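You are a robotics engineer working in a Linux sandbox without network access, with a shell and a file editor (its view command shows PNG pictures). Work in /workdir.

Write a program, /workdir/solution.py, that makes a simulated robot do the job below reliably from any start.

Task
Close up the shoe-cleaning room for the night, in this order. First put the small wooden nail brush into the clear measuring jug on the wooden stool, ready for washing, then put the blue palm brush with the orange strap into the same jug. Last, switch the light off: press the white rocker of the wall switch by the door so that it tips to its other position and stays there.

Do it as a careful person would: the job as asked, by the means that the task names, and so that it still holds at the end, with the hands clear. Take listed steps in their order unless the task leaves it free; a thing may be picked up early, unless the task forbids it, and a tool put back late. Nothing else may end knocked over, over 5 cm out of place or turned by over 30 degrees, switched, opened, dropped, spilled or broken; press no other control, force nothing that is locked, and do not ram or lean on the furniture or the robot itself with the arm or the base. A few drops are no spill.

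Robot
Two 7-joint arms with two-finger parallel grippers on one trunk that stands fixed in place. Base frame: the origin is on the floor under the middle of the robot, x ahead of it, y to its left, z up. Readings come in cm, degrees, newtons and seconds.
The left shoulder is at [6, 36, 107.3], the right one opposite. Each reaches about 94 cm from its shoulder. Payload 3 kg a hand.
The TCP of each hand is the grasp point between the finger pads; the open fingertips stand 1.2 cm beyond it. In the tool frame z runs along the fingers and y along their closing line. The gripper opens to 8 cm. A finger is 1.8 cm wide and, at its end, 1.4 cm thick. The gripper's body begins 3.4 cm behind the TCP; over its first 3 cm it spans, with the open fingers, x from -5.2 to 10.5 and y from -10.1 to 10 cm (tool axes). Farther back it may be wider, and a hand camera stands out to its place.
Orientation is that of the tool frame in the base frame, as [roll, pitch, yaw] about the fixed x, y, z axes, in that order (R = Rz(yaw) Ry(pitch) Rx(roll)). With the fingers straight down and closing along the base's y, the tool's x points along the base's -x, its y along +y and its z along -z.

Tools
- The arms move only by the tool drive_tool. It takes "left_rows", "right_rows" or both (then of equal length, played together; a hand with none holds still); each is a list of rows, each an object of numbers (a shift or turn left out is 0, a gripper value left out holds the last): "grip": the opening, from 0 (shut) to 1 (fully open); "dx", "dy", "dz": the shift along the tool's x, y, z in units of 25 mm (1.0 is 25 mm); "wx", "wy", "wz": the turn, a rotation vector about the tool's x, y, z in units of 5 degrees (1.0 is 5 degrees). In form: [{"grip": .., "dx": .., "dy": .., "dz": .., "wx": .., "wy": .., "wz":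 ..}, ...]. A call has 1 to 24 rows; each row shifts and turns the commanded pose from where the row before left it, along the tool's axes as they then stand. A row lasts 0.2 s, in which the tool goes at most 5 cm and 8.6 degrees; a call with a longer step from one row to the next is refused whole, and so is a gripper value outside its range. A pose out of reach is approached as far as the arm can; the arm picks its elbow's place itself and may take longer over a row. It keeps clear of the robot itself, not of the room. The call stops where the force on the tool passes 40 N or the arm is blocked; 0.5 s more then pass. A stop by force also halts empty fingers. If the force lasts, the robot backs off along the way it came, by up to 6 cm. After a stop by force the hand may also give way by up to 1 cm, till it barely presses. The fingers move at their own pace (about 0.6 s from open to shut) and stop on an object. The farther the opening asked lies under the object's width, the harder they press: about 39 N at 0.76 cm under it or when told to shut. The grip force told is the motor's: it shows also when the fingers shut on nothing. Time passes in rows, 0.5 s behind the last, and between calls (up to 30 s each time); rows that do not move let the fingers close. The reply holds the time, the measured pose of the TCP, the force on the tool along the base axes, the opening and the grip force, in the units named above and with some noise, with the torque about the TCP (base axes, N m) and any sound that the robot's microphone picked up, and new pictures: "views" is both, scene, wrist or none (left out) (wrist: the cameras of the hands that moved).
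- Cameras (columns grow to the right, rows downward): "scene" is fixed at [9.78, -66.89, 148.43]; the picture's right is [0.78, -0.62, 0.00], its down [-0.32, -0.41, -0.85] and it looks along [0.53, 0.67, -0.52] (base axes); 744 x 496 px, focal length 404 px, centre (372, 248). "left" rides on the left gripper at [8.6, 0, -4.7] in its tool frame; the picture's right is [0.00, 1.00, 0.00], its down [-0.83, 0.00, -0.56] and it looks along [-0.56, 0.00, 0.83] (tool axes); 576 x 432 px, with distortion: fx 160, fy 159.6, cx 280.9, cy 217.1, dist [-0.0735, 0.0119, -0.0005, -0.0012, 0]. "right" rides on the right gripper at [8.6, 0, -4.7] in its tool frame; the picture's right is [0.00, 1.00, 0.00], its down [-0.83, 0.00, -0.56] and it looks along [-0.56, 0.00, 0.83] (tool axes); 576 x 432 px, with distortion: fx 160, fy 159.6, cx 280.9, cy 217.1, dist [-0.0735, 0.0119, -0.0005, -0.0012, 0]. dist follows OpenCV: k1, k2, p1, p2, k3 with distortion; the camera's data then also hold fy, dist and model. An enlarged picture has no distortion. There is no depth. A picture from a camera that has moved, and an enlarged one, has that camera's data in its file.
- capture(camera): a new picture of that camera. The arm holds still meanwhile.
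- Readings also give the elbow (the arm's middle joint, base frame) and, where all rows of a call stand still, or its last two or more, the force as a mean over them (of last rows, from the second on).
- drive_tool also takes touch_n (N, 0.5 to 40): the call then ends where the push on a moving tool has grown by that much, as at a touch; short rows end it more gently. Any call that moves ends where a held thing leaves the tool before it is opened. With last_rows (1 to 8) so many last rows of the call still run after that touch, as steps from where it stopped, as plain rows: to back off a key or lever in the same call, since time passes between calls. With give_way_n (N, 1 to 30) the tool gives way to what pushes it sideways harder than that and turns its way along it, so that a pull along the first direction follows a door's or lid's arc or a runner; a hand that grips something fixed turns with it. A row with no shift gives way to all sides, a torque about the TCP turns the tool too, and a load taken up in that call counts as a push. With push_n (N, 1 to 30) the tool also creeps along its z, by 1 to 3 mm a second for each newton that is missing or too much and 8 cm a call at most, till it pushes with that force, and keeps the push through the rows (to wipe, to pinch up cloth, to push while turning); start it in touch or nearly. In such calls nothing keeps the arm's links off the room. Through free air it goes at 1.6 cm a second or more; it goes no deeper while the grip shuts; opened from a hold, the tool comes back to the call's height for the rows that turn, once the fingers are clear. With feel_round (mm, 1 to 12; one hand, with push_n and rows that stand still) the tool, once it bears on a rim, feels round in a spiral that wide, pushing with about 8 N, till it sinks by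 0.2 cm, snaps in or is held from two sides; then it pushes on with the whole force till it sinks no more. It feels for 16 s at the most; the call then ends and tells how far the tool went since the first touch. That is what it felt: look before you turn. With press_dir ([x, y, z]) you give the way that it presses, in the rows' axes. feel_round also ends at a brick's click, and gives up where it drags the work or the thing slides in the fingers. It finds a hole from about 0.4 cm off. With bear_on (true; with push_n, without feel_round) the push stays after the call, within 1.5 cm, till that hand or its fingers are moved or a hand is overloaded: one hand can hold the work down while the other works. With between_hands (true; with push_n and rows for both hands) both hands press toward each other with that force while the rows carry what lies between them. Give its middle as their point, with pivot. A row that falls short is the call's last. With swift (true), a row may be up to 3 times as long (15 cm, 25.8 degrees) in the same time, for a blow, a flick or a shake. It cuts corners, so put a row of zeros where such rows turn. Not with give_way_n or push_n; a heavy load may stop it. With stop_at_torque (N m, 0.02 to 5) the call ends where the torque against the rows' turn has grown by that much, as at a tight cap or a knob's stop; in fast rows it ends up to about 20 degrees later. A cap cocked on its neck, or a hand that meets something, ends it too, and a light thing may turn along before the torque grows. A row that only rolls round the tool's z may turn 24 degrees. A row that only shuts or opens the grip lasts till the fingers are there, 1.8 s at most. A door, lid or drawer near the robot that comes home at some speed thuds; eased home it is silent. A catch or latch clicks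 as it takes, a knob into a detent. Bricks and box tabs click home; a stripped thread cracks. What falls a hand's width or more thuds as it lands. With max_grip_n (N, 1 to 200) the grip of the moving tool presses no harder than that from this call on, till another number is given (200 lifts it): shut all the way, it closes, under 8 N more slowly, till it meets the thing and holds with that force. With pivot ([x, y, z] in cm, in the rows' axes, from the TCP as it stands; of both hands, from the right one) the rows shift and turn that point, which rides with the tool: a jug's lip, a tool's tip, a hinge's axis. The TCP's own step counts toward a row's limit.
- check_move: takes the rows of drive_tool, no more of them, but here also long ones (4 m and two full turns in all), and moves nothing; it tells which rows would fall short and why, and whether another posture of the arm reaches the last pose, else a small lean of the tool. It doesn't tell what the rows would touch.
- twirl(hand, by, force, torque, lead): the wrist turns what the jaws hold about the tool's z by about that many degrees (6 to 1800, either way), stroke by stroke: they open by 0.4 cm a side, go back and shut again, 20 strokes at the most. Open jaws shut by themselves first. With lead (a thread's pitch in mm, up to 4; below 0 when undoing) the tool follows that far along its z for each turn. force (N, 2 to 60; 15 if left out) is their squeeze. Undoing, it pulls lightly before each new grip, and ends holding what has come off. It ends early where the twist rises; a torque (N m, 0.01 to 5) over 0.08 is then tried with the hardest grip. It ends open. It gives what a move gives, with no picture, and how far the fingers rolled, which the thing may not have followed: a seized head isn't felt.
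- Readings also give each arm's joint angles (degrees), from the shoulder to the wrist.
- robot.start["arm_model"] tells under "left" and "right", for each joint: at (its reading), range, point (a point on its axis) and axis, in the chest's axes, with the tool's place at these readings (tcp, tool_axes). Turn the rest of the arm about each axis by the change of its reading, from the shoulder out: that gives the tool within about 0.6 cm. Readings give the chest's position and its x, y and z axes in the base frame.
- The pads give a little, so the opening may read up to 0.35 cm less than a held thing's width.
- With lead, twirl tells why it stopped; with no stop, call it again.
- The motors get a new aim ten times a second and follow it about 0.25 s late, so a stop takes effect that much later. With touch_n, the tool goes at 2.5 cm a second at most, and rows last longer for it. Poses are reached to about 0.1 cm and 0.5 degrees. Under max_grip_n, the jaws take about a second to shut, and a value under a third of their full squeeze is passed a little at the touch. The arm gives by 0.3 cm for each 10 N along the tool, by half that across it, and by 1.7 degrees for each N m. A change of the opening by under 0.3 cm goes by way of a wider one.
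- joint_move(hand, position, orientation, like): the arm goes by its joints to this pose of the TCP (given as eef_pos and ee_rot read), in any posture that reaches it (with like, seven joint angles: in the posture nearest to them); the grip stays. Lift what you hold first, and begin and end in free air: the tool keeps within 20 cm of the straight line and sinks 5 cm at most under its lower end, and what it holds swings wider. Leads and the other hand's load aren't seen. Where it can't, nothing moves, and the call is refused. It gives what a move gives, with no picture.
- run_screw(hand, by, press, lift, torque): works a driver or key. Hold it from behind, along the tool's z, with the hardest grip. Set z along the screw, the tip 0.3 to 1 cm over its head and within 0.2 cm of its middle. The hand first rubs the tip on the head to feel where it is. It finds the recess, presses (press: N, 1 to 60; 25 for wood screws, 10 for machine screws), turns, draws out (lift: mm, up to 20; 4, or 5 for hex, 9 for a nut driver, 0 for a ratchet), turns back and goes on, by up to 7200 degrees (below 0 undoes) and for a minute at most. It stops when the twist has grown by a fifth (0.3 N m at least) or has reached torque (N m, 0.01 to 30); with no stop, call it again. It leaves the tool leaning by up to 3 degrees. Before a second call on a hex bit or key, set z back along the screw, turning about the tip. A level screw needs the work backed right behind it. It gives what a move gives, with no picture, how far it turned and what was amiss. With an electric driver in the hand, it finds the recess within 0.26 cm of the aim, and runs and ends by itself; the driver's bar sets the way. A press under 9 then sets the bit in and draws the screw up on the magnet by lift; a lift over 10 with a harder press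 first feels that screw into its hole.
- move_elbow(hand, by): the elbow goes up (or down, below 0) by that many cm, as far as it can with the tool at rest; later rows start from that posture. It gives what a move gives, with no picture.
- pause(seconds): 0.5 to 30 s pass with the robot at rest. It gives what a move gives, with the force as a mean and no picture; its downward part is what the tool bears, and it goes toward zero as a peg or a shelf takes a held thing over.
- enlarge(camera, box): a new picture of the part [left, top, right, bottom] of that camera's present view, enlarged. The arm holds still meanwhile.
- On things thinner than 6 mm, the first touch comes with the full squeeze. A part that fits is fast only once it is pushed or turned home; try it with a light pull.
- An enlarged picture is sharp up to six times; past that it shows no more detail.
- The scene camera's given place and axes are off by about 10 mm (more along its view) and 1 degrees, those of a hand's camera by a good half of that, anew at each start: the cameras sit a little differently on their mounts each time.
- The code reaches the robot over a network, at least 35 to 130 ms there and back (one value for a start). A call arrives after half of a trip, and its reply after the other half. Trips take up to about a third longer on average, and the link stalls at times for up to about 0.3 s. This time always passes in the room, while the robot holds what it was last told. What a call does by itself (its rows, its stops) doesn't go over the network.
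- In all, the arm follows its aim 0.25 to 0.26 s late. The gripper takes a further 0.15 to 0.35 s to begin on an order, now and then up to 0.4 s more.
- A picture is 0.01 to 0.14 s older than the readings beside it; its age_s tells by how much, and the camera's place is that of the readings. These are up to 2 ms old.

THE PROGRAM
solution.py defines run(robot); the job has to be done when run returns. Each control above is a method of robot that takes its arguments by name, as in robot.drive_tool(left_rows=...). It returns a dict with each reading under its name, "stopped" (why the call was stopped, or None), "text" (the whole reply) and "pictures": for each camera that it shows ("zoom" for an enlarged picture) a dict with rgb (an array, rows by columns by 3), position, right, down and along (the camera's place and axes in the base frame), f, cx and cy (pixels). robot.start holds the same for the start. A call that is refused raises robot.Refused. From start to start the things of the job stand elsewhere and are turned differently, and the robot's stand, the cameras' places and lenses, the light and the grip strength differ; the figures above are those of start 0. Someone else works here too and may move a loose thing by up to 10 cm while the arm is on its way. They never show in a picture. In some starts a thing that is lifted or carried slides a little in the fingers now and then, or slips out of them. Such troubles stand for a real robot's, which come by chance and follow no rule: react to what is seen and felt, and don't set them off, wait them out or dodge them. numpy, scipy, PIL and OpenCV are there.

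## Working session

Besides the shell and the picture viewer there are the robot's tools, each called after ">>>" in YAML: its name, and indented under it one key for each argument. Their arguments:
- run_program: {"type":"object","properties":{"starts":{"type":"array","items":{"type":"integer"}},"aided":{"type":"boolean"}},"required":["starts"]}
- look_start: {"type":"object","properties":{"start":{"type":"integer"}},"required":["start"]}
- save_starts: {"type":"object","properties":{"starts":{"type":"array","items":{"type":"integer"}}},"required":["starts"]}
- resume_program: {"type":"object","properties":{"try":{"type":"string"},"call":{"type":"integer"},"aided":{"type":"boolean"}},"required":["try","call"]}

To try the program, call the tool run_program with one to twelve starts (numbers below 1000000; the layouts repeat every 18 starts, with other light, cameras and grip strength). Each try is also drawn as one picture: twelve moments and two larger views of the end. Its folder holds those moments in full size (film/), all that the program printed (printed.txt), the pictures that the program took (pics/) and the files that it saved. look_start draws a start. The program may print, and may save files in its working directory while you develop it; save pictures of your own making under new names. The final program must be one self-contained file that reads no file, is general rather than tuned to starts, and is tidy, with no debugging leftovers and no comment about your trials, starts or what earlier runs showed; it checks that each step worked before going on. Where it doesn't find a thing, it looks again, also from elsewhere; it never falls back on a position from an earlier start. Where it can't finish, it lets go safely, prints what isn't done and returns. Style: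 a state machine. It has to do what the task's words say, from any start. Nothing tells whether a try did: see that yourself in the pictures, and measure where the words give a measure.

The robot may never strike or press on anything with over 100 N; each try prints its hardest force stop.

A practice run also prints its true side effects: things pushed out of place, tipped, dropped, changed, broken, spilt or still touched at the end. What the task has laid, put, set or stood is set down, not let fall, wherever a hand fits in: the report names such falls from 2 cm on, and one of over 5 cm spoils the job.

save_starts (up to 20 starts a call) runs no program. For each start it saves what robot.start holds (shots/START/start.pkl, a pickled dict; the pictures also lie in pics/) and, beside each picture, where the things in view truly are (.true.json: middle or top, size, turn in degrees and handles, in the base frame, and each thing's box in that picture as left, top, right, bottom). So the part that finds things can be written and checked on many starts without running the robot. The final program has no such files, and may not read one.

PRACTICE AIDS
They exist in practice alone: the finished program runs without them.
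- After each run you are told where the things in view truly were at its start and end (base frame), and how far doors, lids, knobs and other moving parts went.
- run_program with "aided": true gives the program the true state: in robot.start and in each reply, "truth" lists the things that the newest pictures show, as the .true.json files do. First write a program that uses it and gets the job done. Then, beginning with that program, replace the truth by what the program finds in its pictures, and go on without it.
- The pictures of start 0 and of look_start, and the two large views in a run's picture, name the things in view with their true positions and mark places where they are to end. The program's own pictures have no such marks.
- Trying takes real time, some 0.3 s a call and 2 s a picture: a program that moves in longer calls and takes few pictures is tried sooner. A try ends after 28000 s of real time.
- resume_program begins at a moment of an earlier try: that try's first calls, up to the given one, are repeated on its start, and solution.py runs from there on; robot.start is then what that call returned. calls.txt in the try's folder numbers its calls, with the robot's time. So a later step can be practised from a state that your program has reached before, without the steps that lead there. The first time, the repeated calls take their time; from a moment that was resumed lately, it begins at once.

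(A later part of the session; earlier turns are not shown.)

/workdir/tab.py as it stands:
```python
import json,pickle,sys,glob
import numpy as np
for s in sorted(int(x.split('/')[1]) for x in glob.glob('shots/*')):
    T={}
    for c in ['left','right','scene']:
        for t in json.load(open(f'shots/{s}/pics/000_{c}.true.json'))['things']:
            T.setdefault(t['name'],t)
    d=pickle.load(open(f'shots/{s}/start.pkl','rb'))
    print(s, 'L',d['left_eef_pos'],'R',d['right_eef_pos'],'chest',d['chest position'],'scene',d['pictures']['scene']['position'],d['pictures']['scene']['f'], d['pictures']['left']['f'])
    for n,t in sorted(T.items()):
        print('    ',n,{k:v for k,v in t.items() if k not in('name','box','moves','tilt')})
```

```bash
cd /workdir && cat src/20_stool.py src/30_jug.py src/40_brush.py
```

```text
# ---------------------------------------------------------------- the stool and the cameras' mounts

STOOL_HEIGHT = 50.0
ARMS_REACH = ((10.0, -70.0), (100.0, 70.0))
TEXTURE_STEP = 0.1


class Stool:
    """The top of the stool: a level rectangle."""

    def __init__(self, low, high, height):
        self.low, self.high, self.height = np.array(low), np.array(high), height
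        self.middle = np.append((self.low + self.high) / 2, height)

    def corners(self, rise=0.0, margin=0.0):
        return corners([*(self.low - margin), self.height], [*(self.high + margin), self.height + rise])

    def holds(self, points, margin=0.0):
        flat = points[..., :2]
        return np.all((flat > self.low - margin) & (flat < self.high + margin), axis=-1)


def find_stool(views, height):
    """The largest patch of a level plane that is redder than the room from every view."""
    step = 0.5
    grid = level_grid(*ARMS_REACH, height, step)
    wood = np.all([chroma(view.sample(grid))[0] > np.median(chroma(view.rgb)[0]) + 0.11 for view in views], axis=0)
    wood = cv2.morphologyEx(wood.astype(np.uint8), cv2.MORPH_CLOSE, disc(3))
    depth = cv2.distanceTransform(np.pad(wood, 1), cv2.DIST_L2, 3)[1:-1, 1:-1]
    seed = np.unravel_index(depth.argmax(), depth.shape)
    spans = [(max(0, k - 20), k + 20) for k in seed]
    for axis in (0, 1, 0, 1, 0):
        filled = np.moveaxis(wood, axis, 0)[:, slice(*spans[1 - axis])].mean(axis=1)
        gaps = np.concatenate([[-1], np.flatnonzero(filled < 0.5), [len(filled)]])
        spans[axis] = (gaps[gaps < seed[axis]].max() + 1, gaps[gaps > seed[axis]].min())
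    low, high = ARMS_REACH[0] + step * (np.transpose(spans) - 0.5)
    return Stool(low, high, height) if np.all(high - low > 30) else None


def measure_tint(view, stool):
    grid = level_grid(stool.low + 3, stool.high - 3, stool.height, 0.25)
    red, yellow = chroma(view.sample(grid))
    seen = view.inside(view.project(grid), 2)
    if seen.any():
        wood = seen & (red > np.percentile(red[seen], 85) - 0.06)
        view.camera.tint = np.array([np.median(red[wood]), np.median(yellow[wood])])


def wood_texture(view, grid):
    """The grain and flecks of the stool's top as seen from straight above, and where it is seen."""
    rgb = view.sample(grid)
    grey = np.log(rgb[..., :2].astype(np.float32).mean(axis=-1) + 4.0)
    detail = cv2.GaussianBlur(grey, (0, 0), 1.2) - cv2.GaussianBlur(grey, (0, 0), 6.0)
    red, yellow = view.hues(rgb, 2.0)
    seen = (np.abs(red) < 0.06) & (np.abs(yellow) < 0.09) & view.inside(view.project(grid))
    seen = cv2.morphologyEx(seen.astype(np.uint8), cv2.MORPH_CLOSE, disc(8))
    return np.clip(detail, -0.2, 0.2), cv2.erode(seen, disc(14))


def peak_offset(before, at, after):
    return 0.5 * (before - after) / min(before - 2 * at + after, -1e-6)


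def match_flecks(first, second, reach):
    """Pairs of array places at which two textures show the same fleck."""
    (base, base_seen), (other, other_seen) = first, second
    half = 18
    pad = half + reach
    base, other = np.pad(base, pad), np.pad(other, pad)
    spots = cv2.goodFeaturesToTrack(first[0], 220, 0.01, 16, mask=base_seen & other_seen, blockSize=13)
    pairs = []
    for col, row in [] if spots is None else spots[:, 0].astype(int):
        patch = base[row + reach:row + pad + half + 1, col + reach:col + pad + half + 1]
        score = cv2.matchTemplate(other[row:row + 2 * pad + 1, col:col + 2 * pad + 1], patch,
                                  cv2.TM_CCOEFF_NORMED)
        i, j = np.unravel_index(score.argmax(), score.shape)
        if score[i, j] > 0.7 and 0 < i < 2 * reach and 0 < j < 2 * reach:
            pairs.append([[row, col], [row + i - reach + peak_offset(*score[i - 1:i + 2, j]),
                                       col + j - reach + peak_offset(*score[i, j - 1:j + 2])]])
    return np.reshape(pairs, (-1, 2, 2))


def calibrate(views, stool):
    """Fit the cameras' mounts and the stool's height so that all views agree on its top.

    Returns the typical disagreement that is left.
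    """
    cameras = list(dict.fromkeys(view.camera for view in views))
    spread = np.tile([0.6, 0.6, 0.6, 0.012, 0.012, 0.012], len(cameras))
    for reach in (45, 8):
        grid = level_grid(stool.low, stool.high, stool.height, TEXTURE_STEP)
        textures = [wood_texture(view, grid) for view in views]
        links = []
        for view, texture in zip(views[1:], textures[1:]):
            pairs = match_flecks(textures[0], texture, reach)
            if len(pairs) >= 12:
                points = grid[0, 0] + TEXTURE_STEP * np.pad(pairs, [(0, 0), (0, 0), (0, 1)])
                links.append((view, views[0].project(points[:, 0]), view.project(points[:, 1])))
        if not links:
            return np.inf

        def misses(values):
            errors = dict(zip(cameras, values[:-1].reshape(-1, 6)))
            return np.concatenate([
                views[0].on_plane(here, values[-1], error=errors[views[0].camera])
                - view.on_plane(there, values[-1], error=errors[view.camera])
                for view, here, there in links])[:, :2]

        def residuals(values):
            return np.concatenate([misses(values).ravel(), 0.03 * values[:-1] / spread,
                                   [0.03 * (values[-1] - STOOL_HEIGHT)]])

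        values = np.append([camera.mount_error for camera in cameras], stool.height)
        for loss, scale in (("soft_l1", 0.2), ("cauchy", 0.06)):
            values = least_squares(residuals, values, loss=loss, f_scale=scale,
                                   x_scale=np.append(spread, 1.0), max_nfev=40).x
        for camera, error in zip(cameras, values[:-1].reshape(-1, 6)):
            camera.mount_error = error
        stool.height = stool.middle[2] = values[-1]
    return np.median(np.linalg.norm(misses(values), axis=1))


# ---------------------------------------------------------------- the jug
# Its frame stands under the middle of its base, with x toward the handle.

JUG_HEIGHT, JUG_FOOT, JUG_RIM, JUG_SPOUT, JUG_WALL = 14.5, 5.0, 6.0, 1.15, 0.3
HANDLE_LINE = np.array([[6.0, 13.0], [8.4, 13.0], [9.3, 12.5], [9.55, 11.3], [9.55, 3.0]])
HANDLE_HALF_WIDTH, HANDLE_HALF_THICKNESS = 1.05, 0.55


def jug_radius(height, bearing=None):
    """The outer radius at a height; with a bearing from the handle, the spout counts too."""
    radius = JUG_FOOT + (JUG_RIM - JUG_FOOT) * np.clip(height / JUG_HEIGHT, 0, 1)
    if bearing is None:
        return radius
    off_spout = np.abs(bearing % (2 * np.pi) - np.pi)
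    return radius + JUG_SPOUT * np.exp(-(off_spout / 0.3) ** 2) * np.clip((height - 11.0) / 3.5, 0, 1)


def jug_ring(height, count, radius=None):
    bearing = np.linspace(0, 2 * np.pi, count, endpoint=False)
    radius = jug_radius(height, bearing) if radius is None else radius
    return np.stack([radius * np.cos(bearing), radius * np.sin(bearing), np.full(count, height)], axis=1)


def handle_points():
    steps = [np.linspace(a, b, int(np.linalg.norm(b - a) / 0.6) + 1, endpoint=False)
             for a, b in zip(HANDLE_LINE, HANDLE_LINE[1:])]
    return np.insert(np.concatenate(steps), 1, 0.0, axis=1)


def jug_poses(places, stool):
    """Poses from rows of x, y and the handle's bearing."""
    places = np.asarray(places, float)
    position = np.concatenate([places[..., :2], np.full_like(places[..., :1], stool.height)], axis=-1)
    return make_pose(position, turn("z", places[..., 2]))


def jug_distance(points, jug, hollow=False):
    """Signed distance from points to the jug with its handle, taken as solid or as hollow."""
    x, y, z = np.moveaxis((points - jug[:3, 3]) @ jug[:3, :3], -1, 0)
    reach = np.hypot(x, y)
    side = reach - jug_radius(z, np.arctan2(y, x))
    if hollow:
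        side = np.maximum(side, jug_radius(z) - JUG_WALL - reach)
    over = z - JUG_HEIGHT
    body = np.hypot(np.maximum(side, 0), np.maximum(over, 0)) + np.minimum(np.maximum(side, over), 0)
    handle = box_distance(np.stack([x, y, z], axis=-1), (6.0, -1.1, 2.3), (10.2, 1.1, 13.7))
    return np.minimum(body, handle)


class JugEvidence:
    """What one view tells of the jug, whose clear plastic dulls the red of the stool behind it."""

    def __init__(self, view, stool):
        self.view = view
        self.eye = view.pose()[:3, 3]
        self.stool = stool
        red, yellow = view.hues(blur=1.5)
        top = np.zeros(red.shape, np.uint8)
        outline = view.project(level_grid(stool.low + 1.2, stool.high - 0.5, stool.height, 1.0)).reshape(-1, 2)
        cv2.fillConvexPoly(top, cv2.convexHull(np.clip(outline, -5000, 5000).astype(np.int32)), 1)
        self.on_top = top > 0
        dulled = (red < -0.045) & (red > -0.18) & (yellow < 0.02)
        plain = (red > -0.025) & (np.abs(yellow) < 0.08)
        self.haze = (self.on_top * (dulled - 1.5 * plain)).astype(np.float32)

    def read(self, image, pixels):
        flat = pixels.reshape(len(pixels), -1, 2).astype(np.float32)
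        return cv2.remap(image, flat[..., 0], flat[..., 1], cv2.INTER_LINEAR)

    def haze_score(self, poses, points):
        return self.read(self.haze, self.view.project(place(poses, points))).mean(axis=1)

    def slopes(self, jug, blur):
        """The picture's gradient, of redness over the stool and of brightness elsewhere."""
        depth = (jug[:3, 3] + 7 * UP - self.eye) @ self.view.pose()[:3, 2]
        sigma = float(np.clip(blur * self.view.focal[0] / max(depth, 5.0), 1.0, 12.0))
        red = np.clip(self.view.hues(blur=0.7)[0], -0.19, 0.02)
        light = np.log(self.view.rgb[..., 1].astype(np.float32) + 4.0)
        layers = [cv2.GaussianBlur(image, (0, 0), sigma) * sigma * gain for image, gain in ((red, 60), (light, 30))]
        return np.stack([np.where(self.on_top, *(np.gradient(layer, axis=axis) for layer in layers))
                         for axis in (1, 0)], axis=-1).astype(np.float32)

    def edge_score(self, slopes, poses):
        """How well the outlines of the jug at these nearby poses lie on edges of the picture."""
        middle = poses[len(poses) // 2]
        eye = (self.eye - middle[:3, 3]) @ middle[:3, :3]
        lines = [jug_ring(JUG_HEIGHT, 72), jug_ring(0.2, 30), jug_ring(0.3, 20, 3.8)]
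        lines = [np.vstack([line, line[:1]]) for line in lines]
        slant = (JUG_FOOT + (JUG_RIM - JUG_FOOT) * eye[2] / JUG_HEIGHT) / np.hypot(*eye[:2])
        if slant < 1:
            heights = np.linspace(0.5, 11.0, 13)
            for side in (-1, 1):
                bearing = np.arctan2(eye[1], eye[0]) + side * np.arccos(slant)
                lines.append(np.column_stack([np.outer(jug_radius(heights), [np.cos(bearing), np.sin(bearing)]),
                                              heights]))
        handle = handle_points()
        across = unit(np.cross(np.gradient(handle, axis=0), handle - eye))
        size = np.array([HANDLE_HALF_THICKNESS, HANDLE_HALF_WIDTH, HANDLE_HALF_THICKNESS])
        lines += [handle + side * size * unit(size * across) for side in (-1, 1)]
        starts = self.view.project(place(poses, np.vstack([line[:-1] for line in lines])))
        ends = self.view.project(place(poses, np.vstack([line[1:] for line in lines])))
        along = unit(ends - starts + 1e-9)
        slope = self.read(slopes, (starts + ends) / 2)
        crossing = np.abs(slope[..., 0] * along[..., 1] - slope[..., 1] * along[..., 0])
        running = np.abs(np.sum(slope * along, axis=-1))
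        return (np.tanh(crossing) - np.tanh(running)).mean(axis=1)


def find_jug(views, stool):
    """The pose of the upright jug that fits the views best, and how well it fits each of them."""
    evidence = [JugEvidence(view, stool) for view in views]
    body = np.vstack([jug_ring(height, 12, jug_radius(height) - 0.6) for height in (0.3, 0.3, 4, 8, 11, 14)])
    places = level_grid(stool.low + 2, stool.high - 1, 0.0, 1.0).reshape(-1, 3)
    haze = sum(item.haze_score(jug_poses(places, stool), body) for item in evidence)
    fits = []
    for _ in range(3):
        best = places[haze.argmax()]
        fits.append(fit_jug(evidence, stool, best))
        haze[np.linalg.norm(places - best, axis=1) < 4.0] = -np.inf
        if fits[-1][1].max() > 0.35:
            break
    return max(fits, key=lambda fit: fit[1].sum())


def fit_jug(evidence, stool, guess):
    """Close in on the jug's place and the handle's bearing from a rough place."""
    best = np.array(guess)
    stages = [(0.3, 2.0, 0.33, np.pi), (0.15, 0.6, 0.15, 0.25), (0.08, 0.2, 0.05, 0.06)]
    for blur, span, step, swing in stages:
        slopes = [item.slopes(jug_poses(best, stool), blur) for item in evidence]

        def scores(places):
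            return np.array([item.edge_score(slope, jug_poses(places, stool))
                             for item, slope in zip(evidence, slopes)])

        shifts = np.arange(-span, span + step / 2, step)
        for _ in range(2):
            places = best + [(dx, dy, 0.0) for dx in shifts for dy in shifts]
            best = places[scores(places).sum(axis=0).argmax()]
            places = best + np.outer(np.linspace(-swing, swing, 61 if swing > 1 else 11), UP)
            score = np.array([scores(row[None]).sum() + 0.05 * sum(
                item.haze_score(jug_poses(row[None], stool), handle_points())[0] for item in evidence)
                for row in places])
            best = places[score.argmax()]
    return jug_poses(best, stool), scores(best[None])[:, 0]


# ---------------------------------------------------------------- the brushes
# A brush's frame lies in the middle of its coloured back: x along it, z away from the bristles.

class Brush:
    """The make of a brush: a rounded back of one colour, with bristles under it."""

    def __init__(self, name, half, roundness, bristles, coloured):
        self.name = name
        self.half = np.array(half)
        self.roundness = roundness
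        self.bristles = bristles
        self.coloured = coloured

    def support(self, directions):
        """How far the back reaches in these directions of its own frame."""
        plan, side = self.roundness
        x, y, z = np.moveaxis(np.abs(directions) * self.half + 1e-9, -1, 0)
        return ((x ** plan + y ** plan) ** (side / plan) + z ** side) ** (1 / side)

    def mask(self, view):
        return self.coloured(*view.hues()).astype(np.uint8)


def beech_coloured(red, yellow):
    near_strap = cv2.dilate(((red > 0.3) | (red < -0.4)).astype(np.uint8), disc(3)) > 0
    wood = (yellow > 0.11) & (red > -0.13) & ~near_strap
    return cv2.morphologyEx(wood.astype(np.uint8), cv2.MORPH_OPEN, disc(2))


def blue_and_orange(red, yellow):
    blue = cv2.morphologyEx(((yellow < -0.38) & (red < -0.3)).astype(np.uint8), cv2.MORPH_OPEN, disc(1))
    return blue


NAIL_BRUSH = Brush("nail brush", (4.75, 1.8, 1.0), (1.2, 1.2), 1.4, beech_coloured)
PALM_BRUSH = Brush("palm brush", (4.1, 2.4, 0.9), (1.3, 1.6), 1.0, blue_and_orange)


def outline_planes(brush, view, centre):
    """Planes through the camera that touch the brush's outline near a point: normals and offsets."""
    pose = view.pose()
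    depth = (centre - pose[:3, 3]) @ pose[:3, 2]
    if depth < 3.0:
        return np.zeros((0, 4))
    pixel, scale = view.project(centre), view.focal[0] / depth
    reach = view.project(centre + (brush.half[0] + 2.0) * unit(corners((-1, -1, -1), (1, 1, 1))))
    radius = min(np.linalg.norm(reach - pixel, axis=1).max(), 1000.0)
    found = []
    for blob in blobs(brush.mask(view)):
        points = cv2.findNonZero(blob.astype(np.uint8))[:, 0]
        if len(points) < 0.4 * scale ** 2:
            break
        if np.linalg.norm(points - pixel, axis=1).min() < 2.5 * scale:
            found.append(points[np.linalg.norm(points - pixel, axis=1) < radius])
    if not found:
        return np.zeros((0, 4))
    hull = cv2.convexHull(np.vstack(found))[:, 0].astype(float)
    bearing = np.linspace(0, 2 * np.pi, 36, endpoint=False)
    outward = np.stack([np.cos(bearing), np.sin(bearing)], axis=1)
    touch = hull[(hull @ outward.T).argmax(axis=0)]
    normals = np.column_stack([outward * view.focal, -np.sum(outward * (touch - view.centre), axis=1) - 0.3])
    normals = unit(normals[view.inside(touch, 3)]) @ pose[:3, :3].T
    return np.column_stack([normals, normals @ pose[:3, 3]])


def overhang(brush, pose, planes):
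    """How far a brush at this pose sticks out through each plane."""
    return planes[:, :3] @ pose[:3, 3] + brush.support(planes[:, :3] @ pose[:3, :3]) - planes[:, 3]
```

```bash
cd /workdir && cat dev/lib.py dev/data.py dev/base.py dev/e5.py dev/t_shape.py dev/t_nm.py mont.py
```

```text
import glob
exec(compile(''.join(open(f).read() for f in sorted(glob.glob('/workdir/src/*.py'))),'/workdir/solution_dev.py','exec'))
open('/workdir/solution_dev.py','w').write(''.join(open(f).read() for f in sorted(glob.glob('/workdir/src/*.py'))))
import pickle,glob,numpy as np,re
def load(s):
    d=pickle.load(open(glob.glob(f'/workdir/runs/00[78]_start{s}/data.pkl')[0],'rb'))
    T={}
    for sh in d['shots'][::-1]:
        for t in sh['truth']: T[t['name']]=t
    d['T']=T
    j=T['measuring jug']; a=np.radians(j['yaw'])
    d['J']=np.array(j['centre'][:2])-2.65*np.array([np.cos(a),np.sin(a)]); d['Jyaw']=a
    return d
def calibrated(s):
    import lib
    d=load(s); me,lo,hi,h=pickle.load(open('/workdir/dev/cal.pkl','rb'))[s]
    C={}
    for k,(e,t) in me.items():
        C[k]=lib.Camera(); C[k].mount_error=e; C[k].tint=t
    d['C']=C; d['stool']=lib.Stool(lo,hi,h)
    for x in d['shots']: x['view']=lib.View(C[x['cam']],x['pic'])
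    return d
def views(d,*tags,cam=None): return [x['view'] for x in d['shots'] if x['tag'] in tags and cam in(None,x['cam'])]
import numpy as np, pickle, json
VERB=False
from scipy.spatial.transform import Rotation as Rot
def pose(r,h):
    return np.array(r[h+'_eef_pos'],float), Rot.from_euler('xyz',r[h+'_ee_rot'],degrees=True).as_matrix()
def rows_to(p0,R0,p1,R1,step=4.0,ang=7.0,grip=None):
    w=Rot.from_matrix(R0.T@R1).as_rotvec()
    n=max(1,int(np.ceil(max(np.linalg.norm(p1-p0)/step,np.degrees(np.linalg.norm(w))/ang))))
    rows=[];R=R0
    for i in range(n):
        d=R.T@((p1-p0)/n)/2.5; ww=np.degrees(w/n)/5
        row=dict(dx=d[0],dy=d[1],dz=d[2],wx=ww[0],wy=ww[1],wz=ww[2])
        if grip is not None: row['grip']=grip
        rows.append({k:float(v) for k,v in row.items()})
        R=R@Rot.from_rotvec(w/n).as_matrix()
    return rows
DOWN=np.diag([-1.,1,-1])
def Rz(a): return Rot.from_euler('z',a,degrees=True).as_matrix()
def Ry(a): return Rot.from_euler('y',a,degrees=True).as_matrix()
def Rx(a): return Rot.from_euler('x',a,degrees=True).as_matrix()
class B:
    def __init__(s,robot): s.r=robot; s.last=robot.start; s.n=0
    def go(s,h,p,R=None,step=4.0,ang=7.0,grip=None,views='none',**kw):
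        p0,R0=pose(s.last,h)
        if R is None: R=R0
        rows=rows_to(p0,R0,np.array(p,float),R,step,ang,grip)
        for i in range(0,len(rows),24):
            s.last=s.r.drive_tool(**{h+'_rows':rows[i:i+24]},views=views if i+24>=len(rows) else 'none',**kw)
            if s.last['stopped']: print('STOP',s.last['stopped']); break
        q,Q=pose(s.last,h)
        if VERB: print(h,'t',s.last['t'],'at',q,'err',np.round(q-p,2),round(np.degrees(Rot.from_matrix(Q.T@R).magnitude()),2),s.last[h+'_joint angles'],s.last[h+'_wrist_force'],s.last[h+'_width'])
        return s.last
    def grip(s,h,g,**kw):
        s.last=s.r.drive_tool(**{h+'_rows':[{'grip':g}]},**kw); print(s.last['text']); return s.last
    def thing(s,name,r=None):
        for t in (r or s.r.start)['truth']:
            if t['name']==name: return t
def project(pic,P):
    d=np.array(P,float)-pic['position']
    x,y,z=d@pic['right'],d@pic['down'],d@pic['along']
    x,y=x/z,y/z
    if 'dist' in pic:
        k1,k2,p1,p2,k3=pic['dist']; r2=x*x+y*y; g=1+k1*r2+k2*r2*r2+k3*r2**3
        x,y=x*g+2*p1*x*y+p2*(r2+2*x*x),y*g+p1*(r2+2*y*y)+2*p2*x*y
    return np.stack([pic['cx']+pic['f']*x,pic['cy']+pic.get('fy',pic['f'])*y],-1)
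def zoom(robot,cam,P,half):
    pic=robot.capture(camera=cam)['pictures'][cam]
    u,v=project(pic,P); H,W=pic['rgb'].shape[:2]
    u=np.clip(u,half,W-half); v=np.clip(v,half*H/W,H-half*H/W)
    return robot.enlarge(camera=cam,box=[int(u-half),int(v-half*H/W),int(u+half),int(v+half*H/W)])
def run(robot):
    b=B(robot); out=[]; st=robot.start
    mount={}
    for h in ('left','right'):
        p,R=pose(st,h); c=st['pictures'][h]
        mount[h]=(R.T@(c['position']-p), R.T@np.c_[c['right'],c['down'],c['along']])
    def campic(cam):
        c=dict(st['pictures'][cam])
        if cam!='scene':
            p,R=pose(b.last,cam); A=R@mount[cam][1]
            c.update(position=p+R@mount[cam][0],right=A[:,0],down=A[:,1],along=A[:,2])
        return c
    def shot(cam,P,tag):
        c=campic(cam); H,W=c['rgb'].shape[:2]
        uv=project(c,P); lo=np.clip(uv.min(0),0,[W,H]); hi=np.clip(uv.max(0),0,[W,H])
        m=(lo+hi)/2; w=min(W,max(hi[0]-lo[0],(hi[1]-lo[1])*W/H,W/6)); s=np.array([w,w*H/W])/2
        m=np.clip(m,s,np.array([W,H])-s)
        try: r=robot.enlarge(camera=cam,box=[int(x) for x in (*(m-s),*(m+s))])
        except robot.Refused as e: print('refused',e); return
        out.append(dict(cam=cam,tag=tag,pic=r['pictures']['zoom'],truth=r['truth'],tool={h:pose(b.last,h) for h in mount},q={h:b.last[h+'_joint angles'] for h in mount}))
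        return r
    def cube(c,hx,hy,z0,z1): return np.array([[c[0]+i*hx,c[1]+j*hy,z] for i in(-1,1) for j in(-1,1) for z in (z0,z1)])
    jug=b.thing('measuring jug'); nb=b.thing('nail brush'); pb=b.thing('blue palm brush'); sw=np.array(b.thing('light switch rocker')['centre'])
    J=np.array(jug['centre'][:2])-2.65*np.array([np.cos(np.radians(jug['yaw'])),np.sin(np.radians(jug['yaw']))])
    S=np.array([sw[0]-31,sw[1]+14])
    ST=cube(S,27,36,50,52)
    for cam in ('scene','left','right'): shot(cam,ST,'stool0')
    for cam in ('scene','right'): shot(cam,cube(sw,6,6,sw[2]-6,sw[2]+6),'switch0')
    for h,t,sg in (('right',nb,-1),('left',pb,1)):
        p0,R0=pose(b.last,h)
        b.go(h,[S[0],S[1]+sg*10,88],Rz(-50*sg)@DOWN); shot(h,ST,'stool1')
        b.go(h,[S[0],S[1]+sg*5,88],Rz(50*sg)@DOWN@Ry(20)); shot(h,ST,'stool2')
        shot(h,cube(J,10,10,50,65),'jug2')
        b.go(h,[min(J[0],sw[0]-9),J[1],74],DOWN); shot(h,cube(J,10,10,50,65),'jug3')
        shot('scene',cube(J,10,10,50,65),'jugs')
        c=np.array(t['centre']); 
        b.go(h,[np.clip(c[0],36,sw[0]-14),c[1],72],Rz((t['yaw']+90)%180-90)@DOWN); shot(h,cube(c,7,7,50,54),'brush')
        shot(h,ST,'stool3')
        b.go(h,[50,p0[1],95],DOWN)
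        b.go(h,p0,DOWN)
    h='right'
    b.go(h,sw+[-20,0,8],Ry(-45)@DOWN); shot(h,cube(sw,6,6,sw[2]-6,sw[2]+6),'switch1')
    b.go(h,sw+[-12,0,2],Ry(-70)@DOWN); shot(h,cube(sw,6,6,sw[2]-6,sw[2]+6),'switch2')
    pickle.dump(dict(start=st,shots=out),open('data.pkl','wb'))
import sys,time; sys.path.insert(0,'dev')
from lib import *; from data import *
np.set_printoptions(precision=2,suppress=True,linewidth=220)
D={NAIL_BRUSH:[],PALM_BRUSH:[]}
for s in range(18,36):
    d=calibrated(s)
    for b,n in ((NAIL_BRUSH,'nail brush'),(PALM_BRUSH,'blue palm brush')):
        t=d['T'][n]; P=make_pose([*t['centre'][:2],d['stool'].height],turn('z',np.radians(t['yaw'])))
        for v in views(d,'stool0','stool1','stool2','brush'):
            pl=outline_planes(b,v,P[:3,3]+2*UP)
            if len(pl): D[b].append((P,pl))
for b in D:
    def res(x):
        b.half=x[:3]; b.roundness=x[3:5]
        return np.concatenate([overhang(b,shifted(P,x[5]*UP),pl) for P,pl in D[b]])
    r=least_squares(res,[*b.half,*b.roundness,2.2],loss='cauchy',f_scale=.1)
    e=res(r.x); print(b.name,r.x,np.percentile(e,[1,5,25,50,75,95,99]),len(D[b]))
import sys,time; sys.path.insert(0,'dev')
from lib import *; from data import *
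rows=[]
for s in (18,23,27,31):
    d=calibrated(s); c=np.array(d['T']['nail brush']['centre']); row=[]
    for v in (views(d,'stool0')[0],views(d,'stool1')[0],views(d,'brush')[0]):
        u=v.project(c); h=int(8*v.focal[0]/((c-v.pose()[:3,3])@v.pose()[:3,2])); r,y=v.hues()
        M=np.array([[220/(2*h),0,110-u[0]*110/h],[0,220/(2*h),110-u[1]*110/h]])
        col=lambda x:cv2.applyColorMap(np.clip((x+.2)/.6*255,0,255).astype(np.uint8),cv2.COLORMAP_TURBO)[...,::-1]
        row+=[cv2.warpAffine(i,M,(220,220)) for i in (v.rgb,col(r),col(y))]
    rows.append(np.hstack(row))
cv2.imwrite('pics/m.png',np.vstack(rows)[...,::-1])
import sys
from PIL import Image, ImageDraw
out=sys.argv[1]; cols=int(sys.argv[2]); fs=sys.argv[3:]
ims=[Image.open(f).convert('RGB') for f in fs]
w=max(i.width for i in ims); h=max(i.height for i in ims)
W=Image.new('RGB',(w*cols,h*((len(ims)+cols-1)//cols)))
for k,(i,f) in enumerate(zip(ims,fs)):
    ImageDraw.Draw(i).text((3,3),'/'.join(f.split('/')[-3:]),fill=(255,255,0))
    W.paste(i,((k%cols)*w,(k//cols)*h))
W.save(out)
```

View /workdir/pics/m.png

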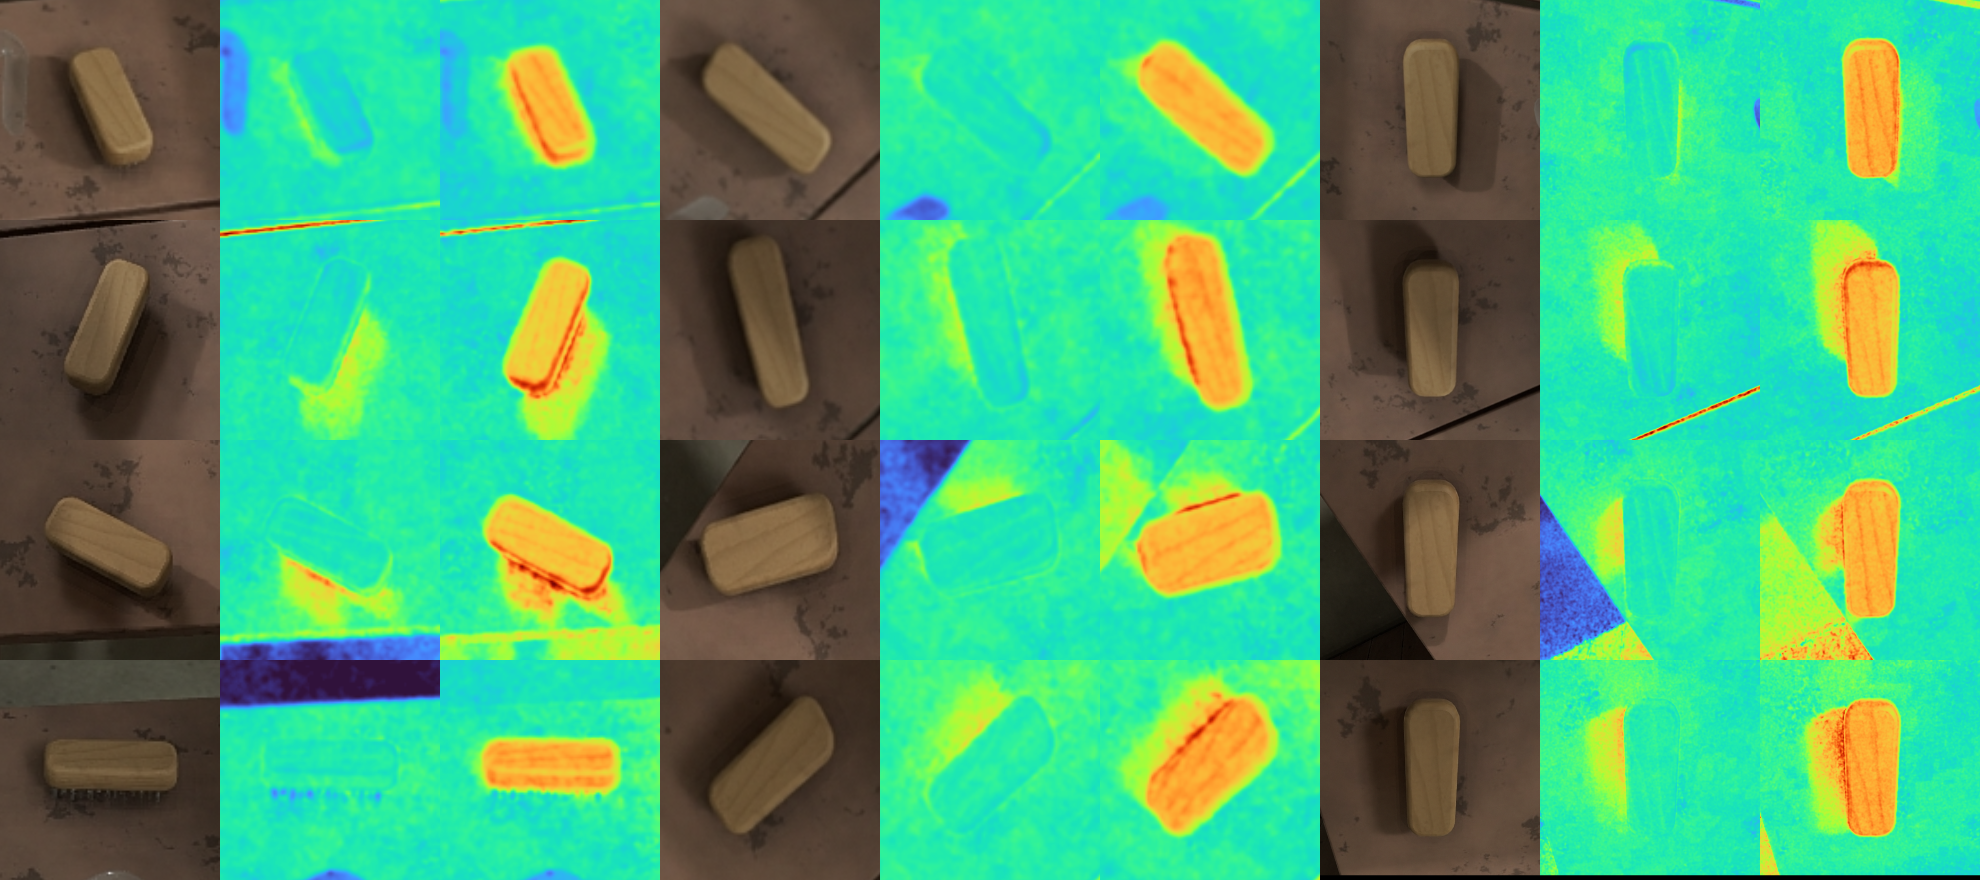

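View /workdir/start0/pics/000_scene.png

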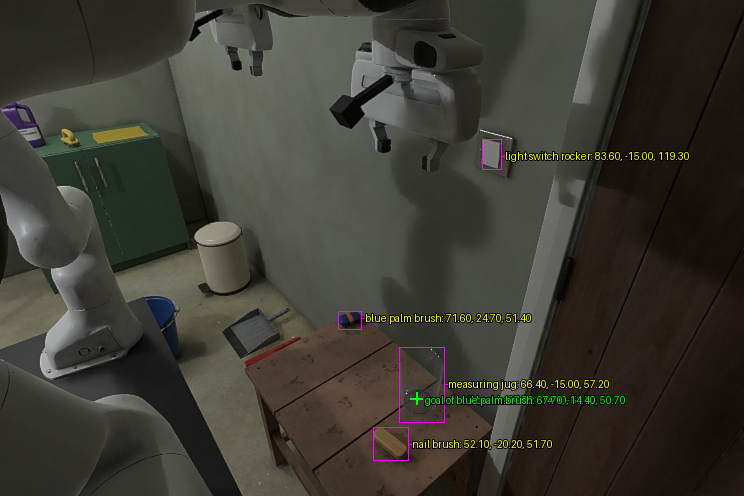

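```bash
cd /workdir && python tab.py; ls runs
```

```text
0 L [45.32, 17.35, 136.8] R [47.56, -26.85, 130.47] chest [-0.01, 0.01, 107.32] scene [  9.78 -66.89 148.43] 403.5 160.0
     blue palm brush {'centre': [71.6, 24.7, 51.4], 'size': [8.2, 5.0, 2.9], 'yaw': -15.0, 'foot_top_z': [50.0, 52.9]}
     light switch rocker {'centre': [83.6, -15.0, 119.3], 'handles': [[83.6, -15.0, 117.3]], 'axis': [0.0, -1.0, 0.0], 'pivot': [83.7, -15.0, 119.3], 'now': 7.0, 'shut_open': [-7.0, 7.0]}
     measuring jug {'centre': [66.4, -15.0, 57.2], 'size': [17.3, 12.0, 14.5], 'yaw': -154.0, 'foot_top_z': [50.0, 64.5], 'handles': [[59.2, -18.6, 58.0]]}
     nail brush {'centre': [52.1, -20.2, 51.7], 'size': [9.5, 3.6, 3.4], 'yaw': -80.0, 'foot_top_z': [50.0, 53.4]}
1 L [47.78, 8.27, 135.02] R [51.59, -31.33, 139.21] chest [0.0, -0.01, 107.29] scene [ 30.89 -87.65 145.88] 448.7 160.0
     blue palm brush {'centre': [38.3, 20.3, 51.4], 'size': [8.2, 5.0, 2.9], 'yaw': 110.0, 'foot_top_z': [50.0, 52.9]}
     light switch rocker {'centre': [78.6, -20.0, 119.3], 'handles': [[78.6, -20.0, 117.3]], 'axis': [0.0, -1.0, 0.0], 'pivot': [78.7, -20.0, 119.3], 'now': 7.0, 'shut_open': [-7.0, 7.0]}
     measuring jug {'centre': [68.9, -15.1, 57.2], 'size': [17.3, 12.0, 14.5], 'yaw': -5.0, 'foot_top_z': [50.0, 64.5], 'handles': [[76.9, -15.8, 58.0]]}
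     nail brush {'centre': [48.0, -13.4, 51.7], 'size': [9.5, 3.6, 3.4], 'yaw': 143.0, 'foot_top_z': [50.0, 53.4]}
2 L [46.66, 13.3, 131.82] R [51.45, -23.6, 133.68] chest [-0.0, 0.0, 107.3] scene [ 58.56  81.33 152.09] 426.4 160.0
     blue palm brush {'centre': [38.1, 15.4, 51.4], 'size': [8.2, 5.0, 2.9], 'yaw': -12.0, 'foot_top_z': [50.0, 52.9]}
     light switch rocker {'centre': [88.6, -15.0, 119.3], 'handles': [[88.7, -15.0, 117.3]], 'axis': [0.0, -1.0, 0.0], 'pivot': [88.7, -15.0, 119.3], 'now': 7.0, 'shut_open': [-7.0, 7.0]}
     measuring jug {'centre': [64.5, -4.2, 57.2], 'size': [17.3, 12.0, 14.5], 'yaw': -89.0, 'foot_top_z': [50.0, 64.5], 'handles': [[64.7, -12.3, 58.0]]}
     nail brush {'centre': [37.6, 3.6, 51.7], 'size': [9.5, 3.6, 3.4], 'yaw': 8.0, 'foot_top_z': [50.0, 53.4]}
3 L [47.74, 8.63, 131.94] R [46.37, -31.06, 130.49] chest [0.0, 0.01, 107.28] scene [ 55.52  64.72 152.78] 424.9 160.0
     blue palm brush {'centre': [53.2, -2.1, 51.4], 'size': [8.2, 5.0, 2.9], 'yaw': 113.0, 'foot_top_z': [50.0, 52.9]}
     light switch rocker {'centre': [83.6, -20.0, 119.3], 'handles': [[83.7, -20.0, 117.3]], 'axis': [0.0, -1.0, 0.0], 'pivot': [83.7, -20.0, 119.3], 'now': 7.0, 'shut_open': [-7.0, 7.0]}
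     measuring jug {'centre': [74.3, -0.9, 57.2], 'size': [17.3, 12.0, 14.5], 'yaw': 20.0, 'foot_top_z': [50.0, 64.5], 'handles': [[81.8, 1.9, 58.0]]}
     nail brush {'centre': [46.6, -29.2, 51.7], 'size': [9.5, 3.6, 3.4], 'yaw': -98.0, 'foot_top_z': [50.0, 53.4]}
4 L [57.33, 19.73, 130.25] R [44.83, -25.06, 139.36] chest [0.01, 0.01, 107.29] scene [  2.97 -77.55 149.64] 427.0 160.0
     blue palm brush {'centre': [32.5, 12.5, 51.4], 'size': [8.2, 5.0, 2.9], 'yaw': -62.0, 'foot_top_z': [50.0, 52.9]}
     light switch rocker {'centre': [88.6, -15.0, 119.3], 'handles': [[88.6, -15.0, 117.3]], 'axis': [0.0, -1.0, 0.0], 'pivot': [88.7, -15.0, 119.3], 'now': 7.0, 'shut_open': [-7.0, 7.0]}
     measuring jug {'centre': [57.1, 9.7, 57.2], 'size': [17.3, 12.0, 14.5], 'yaw': 11.0, 'foot_top_z': [50.0, 64.5], 'handles': [[65.0, 11.2, 58.0]]}
     nail brush {'centre': [47.7, -22.0, 51.7], 'size': [9.5, 3.6, 3.4], 'yaw': 10.0, 'foot_top_z': [50.0, 53.4]}
5 L [48.18, 5.73, 132.67] R [44.13, -36.23, 131.89] chest [-0.01, 0.0, 107.29] scene [ 52.6   51.55 172.4 ] 478.6 160.0
     blue palm brush {'centre': [28.2, -1.7, 51.4], 'size': [8.2, 5.0, 2.9], 'yaw': 8.0, 'foot_top_z': [50.0, 52.9]}
     light switch rocker {'centre': [78.6, -20.0, 119.3], 'handles': [[78.7, -20.0, 117.3]], 'axis': [0.0, -1.0, 0.0], 'pivot': [78.7, -20.0, 119.3], 'now': 7.0, 'shut_open': [-7.0, 7.0]}
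     measuring jug {'centre': [56.5, 2.1, 57.2], 'size': [17.3, 12.0, 14.5], 'yaw': 143.0, 'foot_top_z': [50.0, 64.5], 'handles': [[50.2, 7.0, 58.0]]}
     nail brush {'centre': [42.5, -27.0, 51.7], 'size': [9.5, 3.6, 3.4], 'yaw': -117.0, 'foot_top_z': [50.0, 53.4]}
6 L [50.05, 16.58, 130.89] R [42.56, -23.33, 136.36] chest [0.02, -0.0, 107.32] scene [ 45.78 -68.22 169.25] 586.2 160.0
     blue palm brush {'centre': [60.9, 17.3, 51.4], 'size': [8.2, 5.0, 2.9], 'yaw': 74.0, 'foot_top_z': [50.0, 52.9]}
     light switch rocker {'centre': [78.6, -15.0, 119.3], 'handles': [[78.6, -15.0, 117.3]], 'axis': [0.0, -1.0, 0.0], 'pivot': [78.7, -15.0, 119.3], 'now': 7.0, 'shut_open': [-7.0, 7.0]}
     measuring jug {'centre': [35.4, 2.9, 57.2], 'size': [17.3, 12.0, 14.5], 'yaw': 72.0, 'foot_top_z': [50.0, 64.5], 'handles': [[37.9, 10.5, 58.0]]}
     nail brush {'centre': [51.0, -9.4, 51.7], 'size': [9.5, 3.6, 3.4], 'yaw': -29.0, 'foot_top_z': [50.0, 53.4]}
7 L [44.69, 18.9, 133.41] R [45.78, -16.11, 130.83] chest [0.0, 0.01, 107.3] scene [ 65.27  88.18 147.78] 367.3 160.0
     blue palm brush {'centre': [77.5, 30.0, 51.4], 'size': [8.2, 5.0, 2.9], 'yaw': 113.0, 'foot_top_z': [50.0, 52.9]}
     light switch rocker {'centre': [83.6, -15.0, 119.3], 'handles': [[83.6, -15.0, 117.3]], 'axis': [0.0, -1.0, 0.0], 'pivot': [83.7, -15.0, 119.3], 'now': 7.0, 'shut_open': [-7.0, 7.0]}
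     measuring jug {'centre': [74.2, 9.5, 57.2], 'size': [17.3, 12.0, 14.5], 'yaw': 100.0, 'foot_top_z': [50.0, 64.5], 'handles': [[72.9, 17.5, 58.0]]}
     nail brush {'centre': [72.5, -19.9, 51.7], 'size': [9.5, 3.6, 3.4], 'yaw': -147.0, 'foot_top_z': [50.0, 53.4]}
8 L [46.19, 14.88, 137.63] R [49.32, -29.05, 138.6] chest [-0.01, 0.0, 107.29] scene [ 71.91  59.82 170.07] 382.7 160.0
     blue palm brush {'centre': [62.2, 24.1, 51.4], 'size': [8.2, 5.0, 2.9], 'yaw': 115.0, 'foot_top_z': [50.0, 52.9]}
     light switch rocker {'centre': [83.6, -15.0, 119.3], 'handles': [[83.6, -15.0, 117.3]], 'axis': [0.0, -1.0, 0.0], 'pivot': [83.7, -15.0, 119.3], 'now': 7.0, 'shut_open': [-7.0, 7.0]}
     measuring jug {'centre': [63.5, 2.3, 57.2], 'size': [17.3, 12.0, 14.5], 'yaw': 89.0, 'foot_top_z': [50.0, 64.5], 'handles': [[63.7, 10.3, 58.0]]}
     nail brush {'centre': [53.1, -23.9, 51.7], 'size': [9.5, 3.6, 3.4], 'yaw': -50.0, 'foot_top_z': [50.0, 53.4]}
9 L [47.84, 8.1, 135.49] R [55.51, -39.94, 131.62] chest [-0.0, 0.0, 107.31] scene [ 51.27  81.5  199.26] 586.8 160.0
     blue palm brush {'centre': [34.3, 14.6, 51.4], 'size': [8.2, 5.0, 2.9], 'yaw': 129.0, 'foot_top_z': [50.0, 52.9]}
     light switch rocker {'centre': [83.6, -20.0, 119.3], 'handles': [[83.6, -20.0, 117.3]], 'axis': [0.0, -1.0, 0.0], 'pivot': [83.7, -20.0, 119.3], 'now': 7.0, 'shut_open': [-7.0, 7.0]}
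     measuring jug {'centre': [49.7, 16.1, 57.2], 'size': [17.3, 12.0, 14.5], 'yaw': 60.0, 'foot_top_z': [50.0, 64.5], 'handles': [[53.7, 23.1, 58.0]]}
     nail brush {'centre': [45.2, -32.8, 51.7], 'size': [9.5, 3.6, 3.4], 'yaw': -29.0, 'foot_top_z': [50.0, 53.4]}
10 L [50.7, 18.46, 131.34] R [49.08, -23.89, 138.38] chest [0.01, -0.0, 107.29] scene [ 20.47 -64.05 162.82] 506.1 160.0
     blue palm brush {'centre': [44.3, 6.4, 51.4], 'size': [8.2, 5.0, 2.9], 'yaw': 25.0, 'foot_top_z': [50.0, 52.9]}
     light switch rocker {'centre': [83.6, -15.0, 119.3], 'handles': [[83.6, -15.0, 117.3]], 'axis': [0.0, -1.0, 0.0], 'pivot': [83.7, -15.0, 119.3], 'now': 7.0, 'shut_open': [-7.0, 7.0]}
     measuring jug {'centre': [49.0, 21.3, 57.2], 'size': [17.3, 12.0, 14.5], 'yaw': 163.0, 'foot_top_z': [50.0, 64.5], 'handles': [[41.3, 23.7, 58.0]]}
     nail brush {'centre': [61.0, -10.2, 51.7], 'size': [9.5, 3.6, 3.4], 'yaw': -92.0, 'foot_top_z': [50.0, 53.4]}
11 L [47.46, 10.02, 136.18] R [49.68, -22.18, 129.92] chest [0.01, 0.0, 107.28] scene [ 13.06 -77.69 157.79] 443.8 160.0
     blue palm brush {'centre': [29.8, 12.1, 51.4], 'size': [8.2, 5.0, 2.9], 'yaw': -115.0, 'foot_top_z': [50.0, 52.9]}
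     light switch rocker {'centre': [83.6, -10.0, 119.3], 'handles': [[83.6, -10.0, 117.3]], 'axis': [0.0, -1.0, 0.0], 'pivot': [83.7, -10.0, 119.3], 'now': 7.0, 'shut_open': [-7.0, 7.0]}
     measuring jug {'centre': [46.9, 2.7, 57.2], 'size': [17.3, 12.0, 14.5], 'yaw': 118.0, 'foot_top_z': [50.0, 64.5], 'handles': [[43.1, 9.8, 58.0]]}
     nail brush {'centre': [45.6, -20.4, 51.7], 'size': [9.5, 3.6, 3.4], 'yaw': -62.0, 'foot_top_z': [50.0, 53.4]}
12 L [39.86, 9.82, 138.58] R [50.07, -22.13, 133.08] chest [-0.02, -0.01, 107.29] scene [ 38.13 112.85 175.75] 552.9 160.0
     blue palm brush {'centre': [26.9, 19.5, 51.4], 'size': [8.2, 5.0, 2.9], 'yaw': -41.0, 'foot_top_z': [50.0, 52.9]}
     light switch rocker {'centre': [73.6, -20.0, 119.3], 'handles': [[73.6, -20.0, 117.3]], 'axis': [0.0, -1.0, 0.0], 'pivot': [73.7, -20.0, 119.3], 'now': 7.0, 'shut_open': [-7.0, 7.0]}
     measuring jug {'centre': [45.2, 9.2, 57.2], 'size': [17.3, 12.0, 14.5], 'yaw': -1.0, 'foot_top_z': [50.0, 64.5], 'handles': [[53.2, 9.0, 58.0]]}
     nail brush {'centre': [28.1, -11.1, 51.7], 'size': [9.5, 3.6, 3.4], 'yaw': -90.0, 'foot_top_z': [50.0, 53.4]}
13 L [47.06, 11.79, 137.65] R [42.35, -23.71, 136.04] chest [0.0, -0.01, 107.3] scene [ 62.26  51.47 170.14] 440.6 160.0
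     blue palm brush {'centre': [61.9, 9.8, 51.4], 'size': [8.2, 5.0, 2.9], 'yaw': -12.0, 'foot_top_z': [50.0, 52.9]}
     light switch rocker {'centre': [73.6, -20.0, 119.3], 'handles': [[73.6, -20.0, 117.3]], 'axis': [0.0, -1.0, 0.0], 'pivot': [73.7, -20.0, 119.3], 'now': 7.0, 'shut_open': [-7.0, 7.0]}
     measuring jug {'centre': [42.6, 2.0, 57.2], 'size': [17.3, 12.0, 14.5], 'yaw': 78.0, 'foot_top_z': [50.0, 64.5], 'handles': [[44.3, 9.9, 58.0]]}
     nail brush {'centre': [38.3, -28.3, 51.7], 'size': [9.5, 3.6, 3.4], 'yaw': 174.0, 'foot_top_z': [50.0, 53.4]}
14 L [46.7, 13.2, 135.64] R [43.25, -22.02, 140.6] chest [-0.0, 0.0, 107.3] scene [ 17.63 -75.   151.61] 420.1 160.0
     blue palm brush {'centre': [45.0, 11.7, 51.4], 'size': [8.2, 5.0, 2.9], 'yaw': -100.0, 'foot_top_z': [50.0, 52.9]}
     light switch rocker {'centre': [73.6, -15.0, 119.3], 'handles': [[73.6, -15.0, 117.3]], 'axis': [0.0, -1.0, 0.0], 'pivot': [73.7, -15.0, 119.3], 'now': 7.0, 'shut_open': [-7.0, 7.0]}
     measuring jug {'centre': [56.9, 10.4, 57.2], 'size': [17.3, 12.0, 14.5], 'yaw': -83.0, 'foot_top_z': [50.0, 64.5], 'handles': [[57.9, 2.5, 58.0]]}
     nail brush {'centre': [52.5, -21.7, 51.7], 'size': [9.5, 3.6, 3.4], 'yaw': -89.0, 'foot_top_z': [50.0, 53.4]}
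15 L [44.3, 19.84, 133.05] R [55.25, -33.19, 135.81] chest [0.01, 0.02, 107.29] scene [ 57.26  59.69 175.65] 453.3 160.0
     blue palm brush {'centre': [31.2, 15.8, 51.4], 'size': [8.2, 5.0, 2.9], 'yaw': 71.0, 'foot_top_z': [50.0, 52.9]}
     light switch rocker {'centre': [83.6, -15.0, 119.3], 'handles': [[83.6, -15.0, 117.3]], 'axis': [0.0, -1.0, 0.0], 'pivot': [83.7, -15.0, 119.3], 'now': 7.0, 'shut_open': [-7.0, 7.0]}
     measuring jug {'centre': [50.3, 18.8, 57.2], 'size': [17.3, 12.0, 14.5], 'yaw': 147.0, 'foot_top_z': [50.0, 64.5], 'handles': [[43.5, 23.1, 58.0]]}
     nail brush {'centre': [47.2, -16.7, 51.7], 'size': [9.5, 3.6, 3.4], 'yaw': -60.0, 'foot_top_z': [50.0, 53.4]}
16 L [46.52, 13.76, 138.84] R [44.25, -19.92, 133.27] chest [-0.01, 0.0, 107.31] scene [ 16.42 -72.55 156.66] 450.5 160.0
     blue palm brush {'centre': [43.1, 10.1, 51.4], 'size': [8.2, 5.0, 2.9], 'yaw': 129.0, 'foot_top_z': [50.0, 52.9]}
     light switch rocker {'centre': [83.6, -15.0, 119.3], 'handles': [[83.6, -15.0, 117.3]], 'axis': [0.0, -1.0, 0.0], 'pivot': [83.7, -15.0, 119.3], 'now': 7.0, 'shut_open': [-7.0, 7.0]}
     measuring jug {'centre': [69.7, 3.7, 57.2], 'size': [17.3, 12.0, 14.5], 'yaw': -96.0, 'foot_top_z': [50.0, 64.5], 'handles': [[68.9, -4.3, 58.0]]}
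     nail brush {'centre': [53.0, -17.5, 51.7], 'size': [9.5, 3.6, 3.4], 'yaw': -89.0, 'foot_top_z': [50.0, 53.4]}
17 L [47.76, 8.46, 133.81] R [43.26, -29.54, 139.1] chest [0.0, -0.0, 107.3] scene [ 13.93 -85.66 198.3 ] 681.4 160.0
     blue palm brush {'centre': [44.2, 11.1, 51.4], 'size': [8.2, 5.0, 2.9], 'yaw': -13.0, 'foot_top_z': [50.0, 52.9]}
     light switch rocker {'centre': [78.6, -20.0, 119.3], 'handles': [[78.6, -20.0, 117.3]], 'axis': [0.0, -1.0, 0.0], 'pivot': [78.7, -20.0, 119.3], 'now': 7.0, 'shut_open': [-7.0, 7.0]}
     measuring jug {'centre': [52.1, -0.2, 57.2], 'size': [17.3, 12.0, 14.5], 'yaw': 8.0, 'foot_top_z': [50.0, 64.5], 'handles': [[60.1, 0.9, 58.0]]}
     nail brush {'centre': [39.4, -22.3, 51.7], 'size': [9.5, 3.6, 3.4], 'yaw': 86.0, 'foot_top_z': [50.0, 53.4]}
002_start0
003_start0
004_start16
005_start16
006_start1
007_start18
007_start19
007_start20
007_start21
007_start22
007_start23
008_start24
008_start25
008_start26
008_start27
008_start28
008_start29
008_start30
008_start31
008_start32
008_start33
008_start34
008_start35
```

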